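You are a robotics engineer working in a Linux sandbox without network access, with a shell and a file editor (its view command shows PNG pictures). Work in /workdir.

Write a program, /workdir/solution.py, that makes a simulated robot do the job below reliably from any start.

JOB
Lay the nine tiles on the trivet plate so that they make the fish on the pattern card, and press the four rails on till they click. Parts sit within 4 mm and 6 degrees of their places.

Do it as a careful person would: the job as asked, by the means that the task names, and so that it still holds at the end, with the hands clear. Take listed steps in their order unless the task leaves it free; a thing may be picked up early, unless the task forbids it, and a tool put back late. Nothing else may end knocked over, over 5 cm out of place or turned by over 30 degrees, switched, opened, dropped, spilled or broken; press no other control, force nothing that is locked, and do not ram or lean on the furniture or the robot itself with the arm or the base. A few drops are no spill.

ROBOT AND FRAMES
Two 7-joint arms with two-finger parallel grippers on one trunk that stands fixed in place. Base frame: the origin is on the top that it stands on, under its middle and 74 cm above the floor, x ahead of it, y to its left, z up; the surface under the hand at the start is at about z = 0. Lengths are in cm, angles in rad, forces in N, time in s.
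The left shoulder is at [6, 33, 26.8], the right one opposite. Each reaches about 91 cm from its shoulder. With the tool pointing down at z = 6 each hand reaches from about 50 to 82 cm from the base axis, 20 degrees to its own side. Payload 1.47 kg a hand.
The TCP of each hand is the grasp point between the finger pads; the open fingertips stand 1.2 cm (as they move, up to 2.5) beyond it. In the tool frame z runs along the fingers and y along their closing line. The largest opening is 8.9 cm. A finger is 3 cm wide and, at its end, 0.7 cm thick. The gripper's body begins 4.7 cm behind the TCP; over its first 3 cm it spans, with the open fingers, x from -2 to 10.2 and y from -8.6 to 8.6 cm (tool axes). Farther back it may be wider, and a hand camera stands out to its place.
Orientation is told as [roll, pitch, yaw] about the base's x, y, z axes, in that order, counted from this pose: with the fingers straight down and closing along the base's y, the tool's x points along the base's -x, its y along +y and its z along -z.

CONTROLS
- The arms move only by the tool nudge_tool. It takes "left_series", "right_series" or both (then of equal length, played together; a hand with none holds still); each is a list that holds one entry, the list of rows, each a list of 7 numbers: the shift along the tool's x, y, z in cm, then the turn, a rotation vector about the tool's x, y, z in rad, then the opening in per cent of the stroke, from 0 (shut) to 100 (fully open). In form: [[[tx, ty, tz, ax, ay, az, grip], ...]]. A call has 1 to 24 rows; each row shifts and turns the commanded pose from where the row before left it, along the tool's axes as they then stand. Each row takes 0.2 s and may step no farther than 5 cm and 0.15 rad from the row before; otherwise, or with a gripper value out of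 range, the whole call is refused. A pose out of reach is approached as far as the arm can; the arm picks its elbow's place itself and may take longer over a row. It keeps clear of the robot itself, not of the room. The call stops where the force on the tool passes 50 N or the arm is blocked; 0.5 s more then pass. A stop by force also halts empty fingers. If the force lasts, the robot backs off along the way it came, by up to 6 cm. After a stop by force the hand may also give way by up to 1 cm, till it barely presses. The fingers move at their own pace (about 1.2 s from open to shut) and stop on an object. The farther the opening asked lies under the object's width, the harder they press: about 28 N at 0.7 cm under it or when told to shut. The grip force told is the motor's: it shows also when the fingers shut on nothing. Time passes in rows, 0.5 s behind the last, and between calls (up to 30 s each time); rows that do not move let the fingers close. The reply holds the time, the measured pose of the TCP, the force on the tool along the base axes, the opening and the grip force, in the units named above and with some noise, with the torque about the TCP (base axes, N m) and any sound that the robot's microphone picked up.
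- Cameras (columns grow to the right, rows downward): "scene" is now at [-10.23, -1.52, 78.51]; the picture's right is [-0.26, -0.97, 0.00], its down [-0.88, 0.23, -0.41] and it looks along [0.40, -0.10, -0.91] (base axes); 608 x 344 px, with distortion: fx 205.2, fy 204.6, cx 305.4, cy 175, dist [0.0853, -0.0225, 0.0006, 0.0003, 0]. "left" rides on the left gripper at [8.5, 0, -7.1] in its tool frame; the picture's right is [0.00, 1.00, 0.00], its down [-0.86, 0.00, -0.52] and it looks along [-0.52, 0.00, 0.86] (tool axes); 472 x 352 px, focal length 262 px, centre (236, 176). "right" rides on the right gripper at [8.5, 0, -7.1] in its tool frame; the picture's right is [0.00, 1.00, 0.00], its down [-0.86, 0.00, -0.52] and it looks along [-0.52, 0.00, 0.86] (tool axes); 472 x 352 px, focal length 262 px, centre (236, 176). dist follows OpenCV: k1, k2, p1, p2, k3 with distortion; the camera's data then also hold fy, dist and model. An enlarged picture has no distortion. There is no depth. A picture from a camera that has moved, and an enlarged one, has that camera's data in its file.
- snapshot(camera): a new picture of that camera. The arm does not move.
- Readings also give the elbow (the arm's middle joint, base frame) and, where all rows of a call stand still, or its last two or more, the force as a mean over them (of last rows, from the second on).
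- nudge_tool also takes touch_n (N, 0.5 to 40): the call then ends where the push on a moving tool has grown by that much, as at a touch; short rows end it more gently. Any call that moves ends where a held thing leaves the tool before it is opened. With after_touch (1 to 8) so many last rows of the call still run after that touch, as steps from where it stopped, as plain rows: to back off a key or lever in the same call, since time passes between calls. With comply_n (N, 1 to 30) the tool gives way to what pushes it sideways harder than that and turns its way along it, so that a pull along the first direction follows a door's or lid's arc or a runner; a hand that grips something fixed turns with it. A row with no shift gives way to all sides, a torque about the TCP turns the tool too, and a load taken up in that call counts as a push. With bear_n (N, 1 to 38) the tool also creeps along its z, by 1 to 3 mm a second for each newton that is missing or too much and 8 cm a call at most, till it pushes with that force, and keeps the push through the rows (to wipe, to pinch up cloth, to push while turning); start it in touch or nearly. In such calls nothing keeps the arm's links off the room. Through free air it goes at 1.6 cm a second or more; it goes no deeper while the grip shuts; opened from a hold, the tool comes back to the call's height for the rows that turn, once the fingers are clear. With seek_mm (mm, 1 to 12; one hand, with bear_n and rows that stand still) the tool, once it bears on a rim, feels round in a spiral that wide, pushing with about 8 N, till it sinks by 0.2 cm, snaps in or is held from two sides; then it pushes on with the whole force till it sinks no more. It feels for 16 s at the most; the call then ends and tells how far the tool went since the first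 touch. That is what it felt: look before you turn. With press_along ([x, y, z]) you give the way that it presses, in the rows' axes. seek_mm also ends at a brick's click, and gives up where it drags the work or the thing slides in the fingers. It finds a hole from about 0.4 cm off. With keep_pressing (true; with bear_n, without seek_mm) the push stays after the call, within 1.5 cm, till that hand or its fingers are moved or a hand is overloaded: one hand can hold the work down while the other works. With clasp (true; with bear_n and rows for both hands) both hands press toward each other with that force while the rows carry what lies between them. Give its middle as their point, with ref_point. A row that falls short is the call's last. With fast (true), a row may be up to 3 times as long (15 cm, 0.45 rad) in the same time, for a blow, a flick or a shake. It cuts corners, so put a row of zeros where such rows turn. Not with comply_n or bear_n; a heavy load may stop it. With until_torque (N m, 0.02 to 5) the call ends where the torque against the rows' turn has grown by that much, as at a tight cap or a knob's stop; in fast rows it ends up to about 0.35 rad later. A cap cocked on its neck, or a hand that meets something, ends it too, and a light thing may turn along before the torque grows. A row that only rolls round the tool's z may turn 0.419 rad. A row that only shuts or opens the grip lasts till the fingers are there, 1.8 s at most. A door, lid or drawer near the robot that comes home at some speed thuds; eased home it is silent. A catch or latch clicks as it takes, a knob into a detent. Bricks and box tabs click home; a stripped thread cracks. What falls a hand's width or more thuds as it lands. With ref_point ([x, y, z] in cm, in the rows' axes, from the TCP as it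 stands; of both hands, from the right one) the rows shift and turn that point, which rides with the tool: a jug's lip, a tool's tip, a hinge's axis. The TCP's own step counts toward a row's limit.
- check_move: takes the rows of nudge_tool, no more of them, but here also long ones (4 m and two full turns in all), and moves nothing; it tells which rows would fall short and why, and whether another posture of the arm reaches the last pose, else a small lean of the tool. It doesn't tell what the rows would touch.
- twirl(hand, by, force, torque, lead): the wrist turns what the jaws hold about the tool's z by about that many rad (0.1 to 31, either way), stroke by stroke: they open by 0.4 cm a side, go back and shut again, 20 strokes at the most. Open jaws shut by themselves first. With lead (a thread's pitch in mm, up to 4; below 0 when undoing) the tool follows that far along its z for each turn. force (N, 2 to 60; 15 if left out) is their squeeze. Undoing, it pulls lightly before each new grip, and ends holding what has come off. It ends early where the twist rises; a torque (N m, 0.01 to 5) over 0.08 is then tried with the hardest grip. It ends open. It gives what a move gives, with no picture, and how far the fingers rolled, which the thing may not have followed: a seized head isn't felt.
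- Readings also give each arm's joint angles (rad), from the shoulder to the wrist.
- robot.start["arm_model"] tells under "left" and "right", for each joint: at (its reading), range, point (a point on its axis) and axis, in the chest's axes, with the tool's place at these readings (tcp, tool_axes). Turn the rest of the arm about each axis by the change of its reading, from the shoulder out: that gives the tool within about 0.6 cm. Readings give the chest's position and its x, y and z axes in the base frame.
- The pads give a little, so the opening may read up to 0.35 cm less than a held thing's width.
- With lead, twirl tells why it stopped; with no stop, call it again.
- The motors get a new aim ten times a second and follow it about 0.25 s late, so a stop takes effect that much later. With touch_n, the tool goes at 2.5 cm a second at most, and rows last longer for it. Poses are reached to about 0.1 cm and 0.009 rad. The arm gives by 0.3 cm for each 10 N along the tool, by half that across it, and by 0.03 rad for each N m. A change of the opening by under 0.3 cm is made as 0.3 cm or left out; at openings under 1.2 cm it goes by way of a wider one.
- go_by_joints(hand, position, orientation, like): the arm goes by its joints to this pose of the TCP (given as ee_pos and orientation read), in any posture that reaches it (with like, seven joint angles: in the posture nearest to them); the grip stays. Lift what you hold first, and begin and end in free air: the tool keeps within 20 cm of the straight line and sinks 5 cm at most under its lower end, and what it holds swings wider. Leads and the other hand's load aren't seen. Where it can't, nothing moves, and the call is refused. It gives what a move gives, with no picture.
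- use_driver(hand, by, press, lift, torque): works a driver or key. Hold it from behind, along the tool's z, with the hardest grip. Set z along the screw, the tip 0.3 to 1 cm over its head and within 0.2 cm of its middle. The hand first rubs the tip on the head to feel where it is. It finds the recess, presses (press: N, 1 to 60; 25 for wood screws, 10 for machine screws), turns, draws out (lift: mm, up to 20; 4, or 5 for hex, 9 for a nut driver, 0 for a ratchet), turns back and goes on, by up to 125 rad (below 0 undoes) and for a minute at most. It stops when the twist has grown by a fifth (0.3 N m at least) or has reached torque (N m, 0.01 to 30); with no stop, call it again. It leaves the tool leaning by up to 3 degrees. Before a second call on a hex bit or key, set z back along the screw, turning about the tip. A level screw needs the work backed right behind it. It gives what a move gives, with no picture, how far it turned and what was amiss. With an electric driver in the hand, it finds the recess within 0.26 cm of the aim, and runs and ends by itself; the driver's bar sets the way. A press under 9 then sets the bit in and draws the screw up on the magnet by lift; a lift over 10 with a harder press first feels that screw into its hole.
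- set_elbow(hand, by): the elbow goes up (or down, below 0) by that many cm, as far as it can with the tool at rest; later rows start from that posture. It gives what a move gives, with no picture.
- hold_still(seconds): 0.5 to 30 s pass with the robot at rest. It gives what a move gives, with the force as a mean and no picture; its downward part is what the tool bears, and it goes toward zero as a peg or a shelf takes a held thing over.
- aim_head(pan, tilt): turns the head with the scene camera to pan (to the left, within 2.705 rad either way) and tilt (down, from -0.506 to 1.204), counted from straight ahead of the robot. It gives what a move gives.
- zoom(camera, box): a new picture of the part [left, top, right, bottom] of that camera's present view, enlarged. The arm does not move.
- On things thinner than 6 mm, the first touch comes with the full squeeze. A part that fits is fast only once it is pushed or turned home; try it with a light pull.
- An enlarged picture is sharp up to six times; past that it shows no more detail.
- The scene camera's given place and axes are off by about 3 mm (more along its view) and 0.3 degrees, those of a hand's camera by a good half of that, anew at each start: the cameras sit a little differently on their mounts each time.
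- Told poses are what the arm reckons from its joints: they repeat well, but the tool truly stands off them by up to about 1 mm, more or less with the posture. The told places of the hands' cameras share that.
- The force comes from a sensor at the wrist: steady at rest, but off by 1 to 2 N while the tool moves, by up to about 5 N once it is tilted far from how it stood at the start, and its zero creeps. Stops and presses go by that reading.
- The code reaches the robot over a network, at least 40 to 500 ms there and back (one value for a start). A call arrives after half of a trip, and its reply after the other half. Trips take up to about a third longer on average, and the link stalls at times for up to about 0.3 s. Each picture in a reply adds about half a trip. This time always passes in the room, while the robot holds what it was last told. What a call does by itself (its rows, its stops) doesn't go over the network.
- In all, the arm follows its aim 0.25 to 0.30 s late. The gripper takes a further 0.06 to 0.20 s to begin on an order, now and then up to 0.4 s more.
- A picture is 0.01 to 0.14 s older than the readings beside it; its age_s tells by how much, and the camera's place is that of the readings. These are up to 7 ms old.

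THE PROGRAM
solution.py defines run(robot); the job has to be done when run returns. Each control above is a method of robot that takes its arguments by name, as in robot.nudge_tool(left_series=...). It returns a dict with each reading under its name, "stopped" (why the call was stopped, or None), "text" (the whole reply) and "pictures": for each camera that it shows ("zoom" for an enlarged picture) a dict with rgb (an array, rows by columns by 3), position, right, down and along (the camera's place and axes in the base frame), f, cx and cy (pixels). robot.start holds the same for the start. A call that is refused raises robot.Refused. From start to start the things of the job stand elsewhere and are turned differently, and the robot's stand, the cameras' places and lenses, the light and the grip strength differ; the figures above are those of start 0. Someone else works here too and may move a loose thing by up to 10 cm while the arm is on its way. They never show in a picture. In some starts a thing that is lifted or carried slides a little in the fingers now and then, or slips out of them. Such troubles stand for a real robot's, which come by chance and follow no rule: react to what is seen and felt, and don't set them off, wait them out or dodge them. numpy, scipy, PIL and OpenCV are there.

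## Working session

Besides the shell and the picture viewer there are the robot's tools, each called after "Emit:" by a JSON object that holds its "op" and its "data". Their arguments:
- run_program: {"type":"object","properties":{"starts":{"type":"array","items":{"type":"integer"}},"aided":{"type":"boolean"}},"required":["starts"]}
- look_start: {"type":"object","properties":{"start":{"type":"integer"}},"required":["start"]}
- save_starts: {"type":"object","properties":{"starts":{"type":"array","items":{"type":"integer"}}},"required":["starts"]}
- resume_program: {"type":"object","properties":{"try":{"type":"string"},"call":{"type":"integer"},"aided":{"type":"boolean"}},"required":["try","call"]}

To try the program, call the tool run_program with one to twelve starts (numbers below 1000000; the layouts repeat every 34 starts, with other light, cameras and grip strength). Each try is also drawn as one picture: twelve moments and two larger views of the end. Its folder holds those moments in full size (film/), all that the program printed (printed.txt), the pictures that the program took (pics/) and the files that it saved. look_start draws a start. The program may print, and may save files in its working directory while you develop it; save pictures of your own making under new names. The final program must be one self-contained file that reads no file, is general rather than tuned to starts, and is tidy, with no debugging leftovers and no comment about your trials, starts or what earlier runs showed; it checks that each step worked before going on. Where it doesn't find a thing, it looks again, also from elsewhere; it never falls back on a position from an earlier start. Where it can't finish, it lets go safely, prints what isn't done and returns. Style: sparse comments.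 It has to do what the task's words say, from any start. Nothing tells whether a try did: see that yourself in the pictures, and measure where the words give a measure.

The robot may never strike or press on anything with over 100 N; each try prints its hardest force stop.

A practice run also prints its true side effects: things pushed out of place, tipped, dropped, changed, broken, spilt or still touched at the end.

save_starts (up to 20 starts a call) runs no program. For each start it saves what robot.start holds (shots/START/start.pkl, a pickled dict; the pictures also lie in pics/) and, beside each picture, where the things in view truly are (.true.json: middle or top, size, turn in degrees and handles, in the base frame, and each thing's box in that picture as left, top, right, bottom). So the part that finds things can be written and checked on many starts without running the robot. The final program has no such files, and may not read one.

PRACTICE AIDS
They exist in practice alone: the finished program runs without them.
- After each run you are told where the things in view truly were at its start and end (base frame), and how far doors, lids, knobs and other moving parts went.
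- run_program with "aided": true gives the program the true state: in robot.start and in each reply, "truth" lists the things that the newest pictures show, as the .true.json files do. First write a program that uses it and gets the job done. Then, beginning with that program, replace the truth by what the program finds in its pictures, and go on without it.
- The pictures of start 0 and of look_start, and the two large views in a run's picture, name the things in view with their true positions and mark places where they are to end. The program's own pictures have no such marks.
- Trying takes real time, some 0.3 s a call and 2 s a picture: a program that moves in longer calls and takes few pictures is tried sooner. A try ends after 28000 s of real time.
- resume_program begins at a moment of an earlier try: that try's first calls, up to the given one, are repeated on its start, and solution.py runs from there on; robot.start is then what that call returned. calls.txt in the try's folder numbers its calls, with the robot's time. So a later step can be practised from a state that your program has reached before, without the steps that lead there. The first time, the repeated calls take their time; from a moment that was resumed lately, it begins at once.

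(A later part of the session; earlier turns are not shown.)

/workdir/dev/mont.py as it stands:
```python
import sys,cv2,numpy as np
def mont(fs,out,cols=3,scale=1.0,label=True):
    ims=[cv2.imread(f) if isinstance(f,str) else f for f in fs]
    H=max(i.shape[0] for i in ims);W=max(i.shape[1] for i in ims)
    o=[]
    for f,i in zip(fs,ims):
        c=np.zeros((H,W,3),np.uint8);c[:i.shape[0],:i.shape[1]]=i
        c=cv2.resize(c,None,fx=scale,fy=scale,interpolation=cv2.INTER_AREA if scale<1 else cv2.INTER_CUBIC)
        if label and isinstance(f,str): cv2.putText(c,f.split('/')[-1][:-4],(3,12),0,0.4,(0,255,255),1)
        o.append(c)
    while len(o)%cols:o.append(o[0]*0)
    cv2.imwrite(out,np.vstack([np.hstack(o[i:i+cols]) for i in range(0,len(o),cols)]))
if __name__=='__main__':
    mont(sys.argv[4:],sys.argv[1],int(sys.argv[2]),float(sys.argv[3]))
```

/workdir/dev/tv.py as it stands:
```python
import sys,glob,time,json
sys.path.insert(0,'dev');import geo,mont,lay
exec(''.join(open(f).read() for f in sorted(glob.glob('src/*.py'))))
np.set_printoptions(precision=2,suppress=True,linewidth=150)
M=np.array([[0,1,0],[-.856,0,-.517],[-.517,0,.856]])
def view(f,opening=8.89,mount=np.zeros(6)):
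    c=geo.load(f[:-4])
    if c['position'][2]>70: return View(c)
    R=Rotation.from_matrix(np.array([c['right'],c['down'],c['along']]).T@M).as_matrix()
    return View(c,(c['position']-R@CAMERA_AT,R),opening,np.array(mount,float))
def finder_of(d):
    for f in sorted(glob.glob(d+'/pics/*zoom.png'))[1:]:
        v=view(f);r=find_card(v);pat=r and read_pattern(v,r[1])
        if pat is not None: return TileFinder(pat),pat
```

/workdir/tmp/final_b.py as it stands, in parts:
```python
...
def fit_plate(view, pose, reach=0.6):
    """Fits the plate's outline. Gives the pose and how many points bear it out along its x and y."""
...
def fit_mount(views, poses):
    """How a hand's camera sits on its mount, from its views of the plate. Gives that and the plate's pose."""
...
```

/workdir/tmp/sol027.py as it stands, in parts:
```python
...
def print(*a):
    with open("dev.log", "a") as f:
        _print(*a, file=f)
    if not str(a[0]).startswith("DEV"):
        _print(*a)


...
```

Emit:
{"op": "run_program", "data": {"starts": [111,112]}}

```text
start 111: the program ran to its end; ended at 615 s after 348 calls; force stops 0; side effects: none; picture: runs/036_start111/film.png
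truly, at the start (base frame, cm): trivet plate middle [41.5, -15.1, 1.0], turned -53.0 degrees; sgraffito tile middle [42.4, -51.8, 0.6], turned 33.0 degrees; sgraffito tile middle [11.0, -4.9, 0.6], turned 177.0 degrees; sgraffito tile middle [25.1, -5.9, 0.6], turned -62.0 degrees; sgraffito tile middle [54.5, -40.9, 0.6], turned 174.0 degrees; sgraffito tile middle [21.4, -20.0, 0.6], turned -48.0 degrees; sgraffito tile middle [59.6, -21.5, 0.6], turned 11.0 degrees; sgraffito tile middle [33.5, -38.5, 0.6], turned -12.0 degrees; sgraffito tile middle [9.5, 7.6, 0.6], turned 112.0 degrees; sgraffito tile middle [22.7, -34.9, 0.6], turned 117.0 degrees; long rail middle [23.5, 7.4, 0.6], turned -46.0 degrees; short rail middle [27.6, 12.4, 0.6], turned -124.0 degrees; long rail middle [49.0, -34.7, 0.6], turned -126.0 degrees; short rail middle [63.7, -38.5, 0.6], turned 37.0 degrees; pattern card middle [63.1, -2.5, 13.3], turned -44.0 degrees
truly, at the end (base frame, cm): trivet plate middle [41.5, -15.1, 1.0], turned -53.0 degrees; sgraffito tile middle [41.1, -9.1, 1.5], turned -53.0 degrees; sgraffito tile middle [44.1, -13.1, 1.5], turned -53.0 degrees; sgraffito tile middle [47.1, -17.1, 1.5], turned -53.0 degrees; sgraffito tile middle [37.1, -12.1, 1.5], turned -53.0 degrees; sgraffito tile middle [40.1, -16.1, 1.5], turned -53.0 degrees; sgraffito tile middle [43.2, -20.2, 1.5], turned -53.0 degrees; sgraffito tile middle [33.0, -15.1, 1.5], turned -53.0 degrees; sgraffito tile middle [36.1, -19.2, 1.5], turned -53.0 degrees; sgraffito tile middle [39.1, -23.2, 1.5], turned -53.0 degrees; long rail middle [47.1, -10.9, 1.5], turned -53.0 degrees; short rail middle [34.8, -9.2, 1.5], turned -53.0 degrees; long rail middle [33.1, -21.4, 1.5], turned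 -53.0 degrees; short rail middle [45.4, -23.1, 1.5], turned -53.0 degrees
The fish is laid and the four rails are pressed on.

start 112: the program ran to its end; ended at 1548 s after 736 calls; force stops 0; side effects: none; picture: runs/036_start112/film.png
truly, at the start (base frame, cm): trivet plate middle [35.8, -20.0, 1.0], turned -90.0 degrees; sgraffito tile middle [29.4, 4.4, 0.6], turned 115.0 degrees; sgraffito tile middle [28.3, 17.9, 0.6], turned 44.0 degrees; sgraffito tile middle [35.1, -42.7, 0.6], turned 28.0 degrees; sgraffito tile middle [25.1, -4.7, 0.6], turned 98.0 degrees; sgraffito tile middle [34.3, -59.4, 0.6], turned 34.0 degrees; sgraffito tile middle [17.0, -23.7, 0.6], turned -172.0 degrees; sgraffito tile middle [9.6, 2.2, 0.6], turned 28.0 degrees; sgraffito tile middle [16.6, -9.2, 0.6], turned 58.0 degrees; long rail middle [38.8, 16.0, 0.6], turned -96.0 degrees; short rail middle [57.6, 5.7, 0.6], turned -72.0 degrees; long rail middle [35.0, -34.1, 0.6], turned -10.0 degrees; short rail middle [43.4, -47.1, 0.6], turned -18.0 degrees; pattern card middle [64.5, -24.1, 13.3], turned -85.0 degrees
truly, at the end (base frame, cm): trivet plate middle [35.8, -20.0, 1.0], turned -90.0 degrees; sgraffito tile middle [22.7, -44.0, 0.6], turned 115.0 degrees; sgraffito tile middle [39.2, -20.0, 1.5], turned -90.0 degrees; sgraffito tile middle [39.2, -25.0, 1.5], turned -90.0 degrees; sgraffito tile middle [35.1, -42.7, 0.6], turned 28.0 degrees; sgraffito tile middle [34.1, -19.9, 1.5], turned -92.0 degrees; sgraffito tile middle [34.2, -25.0, 1.5], turned -90.0 degrees; sgraffito tile middle [29.1, -14.9, 1.5], turned -90.0 degrees; sgraffito tile middle [27.2, 5.7, 0.6], turned 26.0 degrees; sgraffito tile middle [29.1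, -25.0, 1.5], turned -90.0 degrees; long rail middle [38.8, 16.0, 0.6], turned -96.0 degrees; short rail middle [57.6, 5.7, 0.6], turned -72.0 degrees; long rail middle [35.0, -34.1, 0.6], turned -10.0 degrees; short rail middle [43.4, -47.1, 0.6], turned -18.0 degrees
bring tile 5 to its place.
Setback: no way was found to bring tile 5 to its place.
Setback: no way was found to bring tile 5 to its place.
Setback: no way was found to bring tile 2 to its place.
Setback: no way was found to bring tile 2 to its place.
Setback: no way was found to bring tile 2 to its place.
Setback: no way was found to bring tile 2 to its place.
Setback: no way was found to bring tile 4 to its place.
Setback: no way was found to bring tile 4 to its place.
Setback: no way was found to bring tile 4 to its place.
Setback: no way was found to bring tile 4 to its place.
Setback: no way was found to bring tile 4 to its place.
Setback: no way was found to bring tile 4 to its place.
Setback: no way was found to bring tile 4 to its place.
Setback: no way was found to bring tile 4 to its place.
Setback: no way was found to bring tile 6 to its place.
Setback: no way was found to bring tile 6 to its place.
Setback: no way was found to bring tile 6 to its place.
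Setback: no way was found to bring tile 6 to its place.
Setback: no way was found to bring tile 6 to its place.
Setback: no way was found to bring tile 8 to its place.
Setback: no way was found to bring tile 1 to its place.
Setback: no way was found to bring tile 3 to its place.
Setback: no way was found to bring tile 6 to its place.
Setback: no way was found to bring tile 6 to its place.
Setback: tile 8 came down on something.
Setback: tile 8 came down on something.
Setback: tile 8 came down on something.
Setback: tile 8 came down on something.
Setback: tile 8 came down on something.
Setback: tile 8 came down on something.
Setback: tile 8 came down on something.
Setback: tile 8 came down on something.
Setback: tile 8 came down on something.
Setback: tile 8 came down on something.
Setback: tile 8 came down on something.
Setback: tile 8 came down on something.
Setback: tile 8 came down on something.
Setback: no way was found to bring tile 1 to its place.
Setback: no way was found to bring tile 1 to its place.
Setback: no way was found to bring tile 1 to its place.
Setback: no way was found to bring tile 1 to its place.
Setback: no way was found to bring tile 1 to its place.
Setback: no way was found to bring tile 1 to its place.
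Setback: no way was found to bring tile 1 to its place.
Setback: no way was found to bring tile 3 to its place.
Setback: no way was found to bring tile 3 to its place.
Not done: tile 1 is not laid; tile 4 is not laid; tile 8 is not laid; 4 of the rails are not pressed on.
```

```bash
cd /workdir && head -120 runs/036_start112/dev.log | sed 's/DEV //; s/  */ /g' | cut -c1-170
```

```text
head survey 11 True lacks [1, 8] [0, 1, 1, 0]
plan tile 5 [25.3 -4.6 1.2] ('right', 0.5, 7.4, 0) t 49.9
mount right 4 [-0.0305 -0.0249 -0.0285 0.0007 -0.0029 0.0001] [ 34.219 -19.863 -1.568]
refind [-0.17 -0.4 -0.46] 0.01 [-0.5 -0. ]
plan tile 5 [25.1 -5. 0.7] None t 71.9
Setback: no way was found to bring tile 5 to its place.
SETBACK no way was found to bring tile 5 to its place 71.9 
found tile 5 [25.1 -4.8 1.2] [0. 0.] 
head survey 13 True lacks [] [0, 1, 1, 0]
plan tile 5 [25.1 -4.8 1.2] ('right', 0.5, 7.4, 0) t 76.6
refind [ 0.04 -0.27 -0.45] 0.01 [-0.5 -0.1]
plan tile 5 [25.1 -5. 0.7] None t 81.8
Setback: no way was found to bring tile 5 to its place.
SETBACK no way was found to bring tile 5 to its place 81.8 
found tile 5 [25. -4.8 1.2] [0. 0.] 
head survey 13 True lacks [] [0, 1, 1, 0]
plan tile 5 [25. -4.8 1.2] ('right', 0.5, 6.0, 0) t 86.5
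refind [ 0.28 0.05 -0.45] 0.0 [-0.1 -0.1]
plan tile 5 [25.3 -4.7 0.7] None t 91.6
Setback: no way was found to bring tile 5 to its place.
SETBACK no way was found to bring tile 5 to its place 91.6 
found tile 5 [25.1 -4.7 1.2] [0. 0.] 
head survey 13 True lacks [] [0, 1, 1, 0]
plan tile 5 [25.1 -4.7 1.2] ('right', 3.7, 7.4, 0) t 96.0
refind [-0.07 0.29 -0.52] 0.0 [0. 0.]
plan tile 5 [25. -4.5 0.7] None t 104.6
Setback: no way was found to bring tile 5 to its place.
SETBACK no way was found to bring tile 5 to its place 104.6 
found tile 5 [25. -4.8 1.2] [0. 0.] 
head survey 13 True lacks [] [0, 1, 1, 0]
plan tile 5 [25. -4.8 1.2] ('right', 3.7, 7.4, 0) t 108.5
refind [-0.26 -0.02 -0.46] 0.0 [ 0.1 -0. ]
plan tile 5 [24.8 -4.8 0.7] None t 113.9
Setback: no way was found to bring tile 5 to its place.
SETBACK no way was found to bring tile 5 to its place 113.9 
found tile 5 [25. -4.8 1.2] [0. 0.] 
head survey 13 True lacks [] [0, 1, 1, 0]
plan tile 5 [25. -4.8 1.2] ('left', 6.8, 6.0, 0) t 118.3
mount left 4 [ 3.014e-01 1.167e-01 -1.779e-01 -6.000e-04 -1.000e-04 -6.000e-04] [ 34.128 -20.07 -1.57 ]
refind [ 0.15 -0.01 0. ] 0.0 [0. 0.]
gripped 4.99 27.5 [-0.03 -0.04 0.08] depth 0.82
plate [-0.3 -0.6 0. ] [75. 27.] 0 -0.02
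held 0.87 [ 0.04 -0.08 0.02] [-0.1 -0. -0.1] [ 0.5 -0.2]
lowered -0.01
plate [ 0.1 0.5 -0. ] [115. 98.] 4 -0.02
chart 4:[-0.4 0.1 0.1]
plan tile 2 [29.5 4.5 1.2] ('right', 0.6, 7.4, 0) t 183.1
refind [ 0.11 0.03 -0.47] 0.01 [-0.5 0.1]
plan tile 2 [29.6 4.5 0.7] None t 197.7
Setback: no way was found to bring tile 2 to its place.
SETBACK no way was found to bring tile 2 to its place 197.7 
found tile 2 [29.4 4.4 1.2] [0. 0.] 
head survey 13 True lacks [] [0, 1, 1, 0]
plan tile 2 [29.4 4.4 1.2] ('right', 1.4, 7.6, 0) t 203.8
refind [-0.18 0.23 -0.51] 0.02 [-0.6 -1. ]
plan tile 2 [29.2 4.6 0.7] None t 210.0
Setback: no way was found to bring tile 2 to its place.
SETBACK no way was found to bring tile 2 to its place 210.0 
found tile 2 [29.4 4.4 1.2] [0. 0.] 
head survey 13 True lacks [] [0, 1, 1, 0]
plan tile 2 [29.4 4.4 1.2] ('right', 3.8, 7.4, 0) t 215.7
refind [-0.29 -0.14 -0.48] 0.0 [-0. -0.1]
plan tile 2 [29.1 4.3 0.7] None t 220.3
Setback: no way was found to bring tile 2 to its place.
SETBACK no way was found to bring tile 2 to its place 220.3 
found tile 2 [29.4 4.4 1.2] [0. 0.] 
head survey 13 True lacks [] [0, 1, 1, 0]
plan tile 2 [29.4 4.4 1.2] ('right', 4.4, 7.6, 0) t 224.5
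refind [ 0.08 -0.23 -0.43] 0.02 [-0.1 -1. ]
plan tile 2 [29.5 4.1 0.8] None t 229.3
Setback: no way was found to bring tile 2 to its place.
SETBACK no way was found to bring tile 2 to its place 229.3 
found tile 2 [29.4 4.4 1.2] [0. 0.] 
head survey 13 True lacks [] [0, 1, 1, 0]
plan tile 2 [29.4 4.4 1.2] ('left', 6.9, 7.4, 0) t 233.7
refind [ 0.09 0. -0. ] 0.0 [0. 0.]
gripped 4.99 26.6 [0.08 0.08 0.09] depth 0.81
plate [ 0.1 -0.7 0. ] [55. 18.] 0 -0.02
held 0.95 [-0.02 -0.16 -0.02] [-0. 0.1 0.1] [ 0.3 -0.1]
lowered 0.03
plate [-0.3 0.6 -0. ] [115. 101.] 8 -0.03
chart 4:[-0.4 -1.5 -0.1] 1:[-0.1 -0.2 0.4]
plan tile 4 [ 35.4 -42.5 1.2] ('right', 0.8, 7.4, 0) t 287.6
refind [-0.59 -0.38 -0.43] 0.0 [0.1 0.1]
plan tile 4 [ 34.8 -42.9 0.8] None t 301.3
Setback: no way was found to bring tile 4 to its place.
SETBACK no way was found to bring tile 4 to its place 301.3 
found tile 4 [ 35.1 -42.8 1.2] [0. 0.] 
head survey 13 True lacks [] [0, 1, 1, 0]
plan tile 4 [ 35.1 -42.8 1.2] ('right', 0.8, 7.4, 0) t 305.9
refind [-0.29 -0.12 -0.43] 0.0 [0. 0.1]
plan tile 4 [ 34.8 -42.9 0.8] None t 311.0
Setback: no way was found to bring tile 4 to its place.
SETBACK no way was found to bring tile 4 to its place 311.0 
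found tile 4 [ 35. -42.8 1.2] [0. 0.] 
head survey 13 True lacks [] [0, 1, 1, 0]
plan tile 4 [ 35. -42.8 1.2] ('right', 1.6, 7.6, 0) t 315.6
refind [ 0.1 -0.25 -0.43] 0.01 [ 0.3 -0.5]
plan tile 4 [ 35.1 -43. 0.8] None t 319.9
Setback: no way was found to bring tile 4 to its place.
SETBACK no way was found to bring tile 4 to its place 319.9 
found tile 4 [ 35. -42.8 1.2] [0. 0.] 
head survey 13 True lacks [] [0, 1, 1, 0]
plan tile 4 [ 35. -42.8 1.2] ('right', 3.9, 7.4, 0) t 323.8
refind [ 0.21 0.19 -0.42] 0.0 [-0.2 -0.1]
plan tile 4 [ 35.3 -42.6 0.8] None t 332.2
Setback: no way was found to bring tile 4 to its place.
SETBACK no way was found to bring tile 4 to its place 332.2 
found tile 4 [ 35. -42.8 1.2] [0. 0.] 
head survey 13 True lacks [] [0, 1, 1, 0]
plan tile 4 [ 35. -42.8 1.2] ('right', 4.7, 7.6, 0) t 336.6
refind [-0.15 0.24 -0.44] 0.0 [0.1 0.2]
plan tile 4 [ 34.9 -42.5 0.8] None t 341.3
Setback: no way was found to bring tile 4 to its place.
SETBACK no way was found to bring tile 4 to its place 341.3 
found tile 4 [ 35. -42.8 1.2] [0. 0.] 
head survey 13 True lacks [] [0, 1, 1, 0]
plan tile 4 [ 35. -42.8 1.2] ('right', 9.8, 7.4, 0) t 345.6
refind [-0.27 -0.14 -0.43] 0.0 [0.1 0. ]
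plan tile 4 [ 34.8 -42.9 0.8] None t 353.1
```

```bash
cd /workdir && tail -32 runs/036_start111/dev.log | sed 's/DEV //; s/  */ /g' | cut -c1-250
```

```text
plate [-0.2 1.1 0. ] [26. 0.] 20 -0.03
held 1.0 [-0.06 -0.08 0. ] [ 0.5 0.2 -0.1] [0.8 0.5]
lowered 1.09 0.1 0 0
plate [0.2 0.3 0. ] [27. 0.] 20 -0.03
held 1.0 [-0.02 -0.02 -0. ] [-0. -0.1 -0. ] [0.8 0. ]
lowered 0.7 0.1 0.07 0
press 8 0.12 0.12 [-1.1, -0.6, 5.4] None
press 16 0.12 0.1 [-3.8, -0.4, 15.2] None
heard snap nudge_tool 547.5
press 24 0.12 0.0 [-3.1, -2.4, 21.4] snap
plate [-0.3 -0.8 0. ] [ 8. 38.] 42 0.0
chart 3:[-0.8 0.3 -0.3] 8:[ 0.4 -0.1 0.3] 5:[1. 0.3 0.3] 4:[-0.4 -0. -0.3] 2:[-0.1 0.6 0.3] None:[-0.7 -0.5 -0.5] None:[ 0.4 -0.4 -0.2] None:[ 0. -1.5 0.4] 0:[-0.8 0.7 0.1] 6:[-0.9 -0.5 -0.4] 1:[-0.5 0.4 -0. ] 7:[ 0.1 -0.4 0.3]
plan a long rail [23.6 7.3 1.2] ('right', 1.2, 4.2, 0) t 554.1
refind [-0.07 0.19 0. ] 0.0 [0. 0.]
gripped 2.09 27.3 [ 0.02 -0.04 -0.01] depth 0.71
plate [ 0.4 -1.2 0. ] [27. 0.] 20 -0.04
held 1.0 [ 0.08 -0.01 0. ] [-0.3 0.2 -0.2] [-1.4 -0.3]
lowered 1.05 0.1 0 0
plate [-0.1 0.2 -0. ] [26. 0.] 20 -0.04
held 0.94 [-0.08 0.03 -0. ] [-0.1 0.1 0.1] [-1.7 -0.1]
lowered 1.03 0.1 0.07 0
plate [-0. 0. 0.] [27. 0.] 20 -0.05
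held 1.0 [ 0.02 0. -0. ] [-0. 0. -0.] [-1.8 0. ]
lowered 0.94 0.1 -0.07 0
press 8 0.11 0.1 [-2.4, -0.4, 7.9] None
press 16 0.11 0.09 [-4.6, -2.2, 15.6] None
heard snap nudge_tool 602.3
press 24 0.11 -0.01 [-4.9, -2.5, 22.3] snap
plate [-0.1 0.9 -0. ] [0. 0.] 44 -0.01
strays 3:[-0. 0.7] 8:[-0.1 1. ] 5:[0.5 0.8] 4:[-0.3 0.4] 2:[-0.6 0.4] 0:[-0.1 0.5] 6:[-0.1 0.5] 1:[-0.4 0.2] 7:[0.2 0.6]
chart 3:[-0.7 0.2 -0.2] 8:[ 0.4 -0.1 0.2] 5:[1. 0.4 0.3] 4:[-0.4 -0. -0.3] 2:[-0.1 0.6 0.3] None:[-0.6 -0.6 -0.5] None:[ 0.5 -0.4 -0.3] None:[-0.2 -1.5 0.4] None:[-0.1 0.7 -0.1] 0:[-0.7 0.6 0.1] 6:[-0.8 -0.5 -0.3] 1:[-0.5 0.4 0. ] 7:[ 0.1 -0.4 0.3]
The fish is laid and the four rails are pressed on.
```

```bash
cd /workdir && ls runs/036_start112/pics | grep png | head -60 | tr '\n' ' '; grep -n "mount\|^DEV plate\|held" runs/036_start112/dev.log | cut -c1-120 | sed -n 1,50p
```

```text
000_left.png 000_right.png 000_scene.png 003_scene.png 004_zoom.png 011_scene.png 012_zoom.png 014_scene.png 015_zoom.png 016_zoom.png 017_zoom.png 018_zoom.png 019_zoom.png 021_zoom.png 022_zoom.png 023_zoom.png 025_zoom.png 030_right.png 033_right.png 037_right.png 039_right.png 042_right.png 045_right.png 047_right.png 051_right.png 055_right.png 059_right.png 062_right.png 066_right.png 070_right.png 074_right.png 077_right.png 081_right.png 085_right.png 093_left.png 096_left.png 098_left.png 100_left.png 104_left.png 112_left.png 121_left.png 128_right.png 132_right.png 135_right.png 139_right.png 142_right.png 146_right.png 149_right.png 152_right.png 161_left.png 168_left.png 183_left.png 190_right.png 193_right.png 196_right.png 200_right.png 203_right.png 206_right.png 209_right.png 213_right.png 3:DEV mount right 4 [-0.0305 -0.0249 -0.0285  0.0007 -0.0029  0.0001] [ 34.219 -19.863  -1.568]
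39:DEV mount left 4 [ 3.014e-01  1.167e-01 -1.779e-01 -6.000e-04 -1.000e-04 -6.000e-04] [ 34.128 -20.07   -1.57 ]
42:DEV plate [-0.3 -0.6  0. ] [75. 27.] 0 -0.02
43:DEV held 0.87 [ 0.04 -0.08  0.02] [-0.1 -0.  -0.1] [ 0.5 -0.2]
45:DEV plate [ 0.1  0.5 -0. ] [115.  98.] 4 -0.02
78:DEV plate [ 0.1 -0.7  0. ] [55. 18.] 0 -0.02
79:DEV held 0.95 [-0.02 -0.16 -0.02] [-0.   0.1  0.1] [ 0.3 -0.1]
81:DEV plate [-0.3  0.6 -0. ] [115. 101.] 8 -0.03
195:DEV plate [1.  0.9 0.4] [54. 29.] 2 -0.05
196:DEV held 0.98 [-0.03  0.05  0.17] [-0.2 -0.2  0. ] [0.2 0. ]
203:DEV plate [-3.1 -0.7 -0.4] [54. 57.] 12 0.26
227:DEV plate [ 1.6  1.4 -0.1] [53. 29.] 9 -0.11
228:DEV held 0.96 [ 0.03 -0.14  0.05] [-0.3  0.2 -0.2] [-0.7 -0. ]
230:DEV plate [ 0.8 -1.   0.1] [116. 101.] 16 0.01
239:DEV plate [-0.2  0.1 -0.1] [28. 52.] 9 -0.12
240:DEV held 0.97 [ 0.04 -0.04  0.06] [-0.2 -0.1  0.2] [-0.  -0.3]
244:DEV plate [ 0.4 -0.2  0.1] [116. 103.] 16 0.01
249:DEV plate [-0.2 -0.  -0. ] [28. 51.] 9 -0.1
250:DEV held 0.97 [-0.    0.06  0.05] [-0.1 -0.  -0.1] [ 0.1 -0.4]
254:DEV plate [ 0.1 -0.1  0. ] [116. 102.] 16 -0.0
259:DEV plate [-0.4  0.1 -0.1] [27. 51.] 9 -0.1
260:DEV held 0.97 [ 0.08 -0.05  0.08] [-0.4  0.1  0.3] [ 0.1 -0.6]
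264:DEV plate [ 0.5 -0.1  0.1] [116.  93.] 16 -0.0
269:DEV plate [-0.2  0.1 -0.1] [28. 52.] 9 -0.1
270:DEV held 0.97 [0.06 0.01 0.07] [ 0.  -0.2 -0.2] [ 0.1 -0.4]
274:DEV plate [ 0.3 -0.1  0.1] [115. 100.] 16 -0.02
279:DEV plate [-0.5 -0.  -0. ] [28. 51.] 9 -0.09
280:DEV held 0.97 [ 0.08 -0.01  0.08] [0.1 0.4 0.1] [-0.2 -0.4]
284:DEV plate [0.5 0.  0. ] [116. 102.] 16 -0.01
289:DEV plate [-0.2  0.  -0. ] [27. 52.] 9 -0.11
290:DEV held 0.97 [ 0.06 -0.06  0.09] [0.4 0.  0.3] [0.3 0. ]
294:DEV plate [ 0.1 -0.1  0. ] [116. 101.] 16 -0.01
299:DEV plate [-0.3  0.2 -0. ] [28. 50.] 9 -0.1
300:DEV held 0.97 [ 0.09 -0.03  0.07] [ 0.3 -0.   0.3] [ 0. -0.]
304:DEV plate [ 0.3 -0.2  0.1] [116. 101.] 16 -0.01
309:DEV plate [ 0.1  0.3 -0.1] [29. 52.] 9 -0.1
310:DEV held 0.97 [ 0.05 -0.05  0.07] [ 0.2 -0.1  0.2] [ 0.1 -0.2]
314:DEV plate [-0.1 -0.3  0.1] [115. 103.] 16 0.02
319:DEV plate [-0.1  0.1 -0.1] [28. 49.] 9 -0.1
320:DEV held 0.97 [ 0.08 -0.05  0.01] [-0.5 -0.2  0.1] [ 0.2 -0.9]
324:DEV plate [-0.1  0.1  0.1] [115. 102.] 16 -0.0
329:DEV plate [ 0.1  0.1 -0.1] [29. 52.] 9 -0.11
330:DEV held 0.97 [ 0.04 -0.06  0.07] [-0.1 -0.1  0.1] [ 0.1 -0.2]
334:DEV plate [ 0.1 -0.1  0.1] [116.  98.] 16 -0.0
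339:DEV plate [-0.2  0.  -0.1] [28. 51.] 9 -0.11
340:DEV held 0.97 [0.17 0.02 0.08] [-0.4  0.2 -0.2] [-0.2 -0.7]
344:DEV plate [ 0.2 -0.1  0.1] [115.  96.] 16 -0.01
349:DEV plate [-0.3  0.1 -0.1] [28. 51.] 9 -0.1
350:DEV held 0.97 [0.07 0.04 0.08] [ 0.2 -0.1 -0.3] [ 0.2 -0.1]
354:DEV plate [ 0.1 -0.1  0. ] [116. 103.] 16 -0.01
```

```bash
cd /workdir && P=runs/036_start112/pics; python dev/mont.py tmp/m.png 3 1 $P/037_right.png $P/039_right.png $P/042_right.png $P/045_right.png $P/047_right.png $P/104_left.png ; for k in 037 039 042 045 047; do cat $P/${k}_right.json; echo; done; cat $P/104_left.json; echo; cat $P/000_right.json
```

```text
{"position": [21.43, -53.97, 42.04], "right": [-0.8035, -0.5954, -0.0001], "down": [-0.5954, 0.8035, 0.0036], "along": [-0.002, 0.0029, -1.0], "f": 261.5, "cx": 236.0, "cy": 176.0, "age_s": 0.036}
{"position": [34.12, -8.35, 24.1], "right": [1.0, 0.0037, 0.0004], "down": [0.003, -0.8531, 0.5217], "along": [0.0022, -0.5217, -0.8531], "f": 261.5, "cx": 236.0, "cy": 176.0, "age_s": 0.029}
{"position": [22.7, -20.23, 24.16], "right": [-0.0002, 1.0, 0.0007], "down": [0.8561, -0.0001, 0.5168], "along": [0.5168, 0.0008, -0.8561], "f": 261.5, "cx": 236.0, "cy": 176.0, "age_s": 0.047}
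{"position": [34.16, -31.39, 24.07], "right": [-1.0, -0.008, -0.001], "down": [-0.0074, 0.8548, 0.5189], "along": [-0.0033, 0.5189, -0.8548], "f": 261.5, "cx": 236.0, "cy": 176.0, "age_s": 0.02}
{"position": [45.66, -19.98, 24.08], "right": [0.0026, -1.0, 0.0033], "down": [-0.8551, -0.0005, 0.5184], "along": [-0.5184, -0.0042, -0.8551], "f": 261.5, "cx": 236.0, "cy": 176.0, "age_s": 0.028}
{"position": [16.71, -5.98, 15.76], "right": [-0.1504, 0.9887, -0.0019], "down": [0.8471, 0.1298, 0.5153], "along": [0.5097, 0.0759, -0.857], "f": 261.5, "cx": 236.0, "cy": 176.0, "age_s": 0.027}
{"position": [35.22, -46.81, 33.35], "right": [0.0002, 1.0, -0.0012], "down": [0.8554, 0.0004, 0.518], "along": [0.518, -0.0011, -0.8554], "f": 261.5, "cx": 236.0, "cy": 176.0, "age_s": 0.021}
```

View /workdir/tmp/m.png

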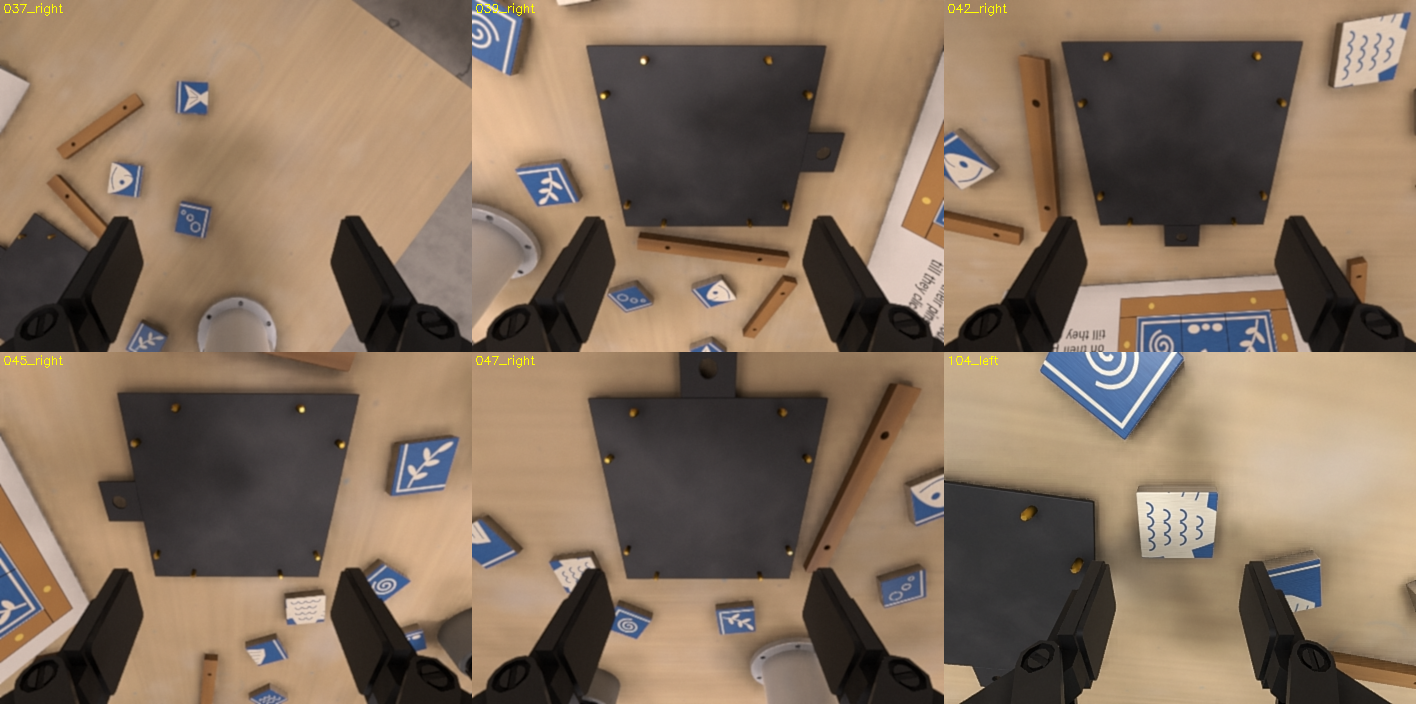

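```bash
cd /workdir && cat > tmp/tm.py <<'E'
exec(open('dev/tv.py').read())
d='runs/036_start112/pics/'
fs=[d+f'{k}_right.png' for k in ('039','042','045','047')]
for dz in (0,-0.2,-0.4,-0.6):
    views=[view(f,mount=[0,0,dz,0,0,0]) for f in fs]
    pose=np.array([34.0,-20,-np.pi/2]);poses=[]
    for v in views:
        p,s=fit_plate(v,pose,1.3);poses.append(p);print(dz,p.round(3),s)
    m,p=fit_mount(views,poses);print('->',m.round(4).tolist(),p)
E
python tmp/tm.py; grep -h "DEV mount" runs/0[23]*/dev.log | awk '{print}' | sed 's/[][]/ /g' | awk '{print $5,$6,$7}' | python -c "
import sys,numpy as np
a=np.array([[float(x) for x in l.split()] for l in sys.stdin]);print(len(a),a.mean(0),a.std(0),a.min(0),a.max(0));print(np.sort(a[:,2]).round(2))"
```

```text
0 [ 34.27 -20.13  -1.57] [54. 57.]
0 [ 34.13 -19.8   -1.57] [56. 63.]
0 [ 34.19 -19.94  -1.57] [62. 56.]
0 [ 34.45 -19.89  -1.57] [57. 59.]
-> [-0.0303, -0.0247, -0.0286, 0.0007, -0.0029, 0.0001] [ 34.22 -19.86  -1.57]
-0.2 [ 34.16 -20.11  -1.57] [ 6. 58.]
-0.2 [ 34.1  -19.94  -1.57] [56. 63.]
-0.2 [ 34.1  -20.02  -1.57] [15. 56.]
-0.2 [ 34.26 -20.2   -1.57] [56. 58.]
-> [0.2162, -0.0429, -0.5119, 0.0001, -0.0035, 0.0002] [ 34.01 -20.07  -1.57]
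-0.4 [ 34.06 -20.15  -1.57] [94. 87.]
-0.4 [ 34.1  -20.02  -1.57] [112.  98.]
-0.4 [ 33.98 -20.    -1.57] [74. 76.]
-0.4 [ 34.01 -20.12  -1.57] [114.  60.]
-> [0.2251, -0.0431, -0.5126, 0.0001, -0.0037, 0.0002] [ 34.01 -20.07  -1.57]
-0.6 [ 34.03 -20.24  -1.57] [120.  95.]
-0.6 [ 34.16 -20.02  -1.57] [111. 103.]
-0.6 [ 33.94 -19.92  -1.57] [122.  95.]
-0.6 [ 33.9  -20.12  -1.57] [112. 103.]
-> [0.2242, -0.0419, -0.5124, 0.0002, -0.0037, 0.0002] [ 34.01 -20.07  -1.57]
160 [ 0.06072375  0.00994687 -0.01182687] [0.12264929 0.09053091 0.17609688] [-0.2757 -0.2295 -0.3924] [0.3502 0.1973 0.3993]
[-0.39 -0.35 -0.32 -0.31 -0.31 -0.31 -0.3  -0.29 -0.28 -0.28 -0.28 -0.28
 -0.28 -0.27 -0.26 -0.26 -0.25 -0.24 -0.23 -0.23 -0.23 -0.22 -0.22 -0.21
 -0.21 -0.21 -0.19 -0.18 -0.18 -0.18 -0.18 -0.17 -0.17 -0.17 -0.16 -0.16
 -0.16 -0.15 -0.15 -0.15 -0.14 -0.14 -0.13 -0.13 -0.12 -0.12 -0.12 -0.12
 -0.12 -0.11 -0.11 -0.11 -0.11 -0.1  -0.1  -0.1  -0.09 -0.09 -0.09 -0.09
 -0.08 -0.08 -0.08 -0.08 -0.07 -0.06 -0.06 -0.06 -0.05 -0.05 -0.05 -0.05
 -0.05 -0.05 -0.04 -0.03 -0.03 -0.03 -0.03 -0.02 -0.02 -0.02 -0.02 -0.01
 -0.01 -0.01 -0.01 -0.    0.    0.    0.    0.01  0.01  0.01  0.02  0.03
  0.03  0.04  0.04  0.04  0.05  0.06  0.07  0.07  0.07  0.08  0.08  0.08
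  0.08  0.09  0.1   0.1   0.1   0.1   0.11  0.11  0.11  0.12  0.12  0.13
  0.14  0.14  0.14  0.14  0.14  0.14  0.14  0.15  0.15  0.15  0.16  0.17
  0.17  0.18  0.18  0.18  0.18  0.18  0.19  0.2   0.21  0.21  0.22  0.22
  0.22  0.22  0.22  0.22  0.23  0.24  0.26  0.27  0.33  0.33  0.33  0.34
  0.35  0.35  0.39  0.4 ]
```

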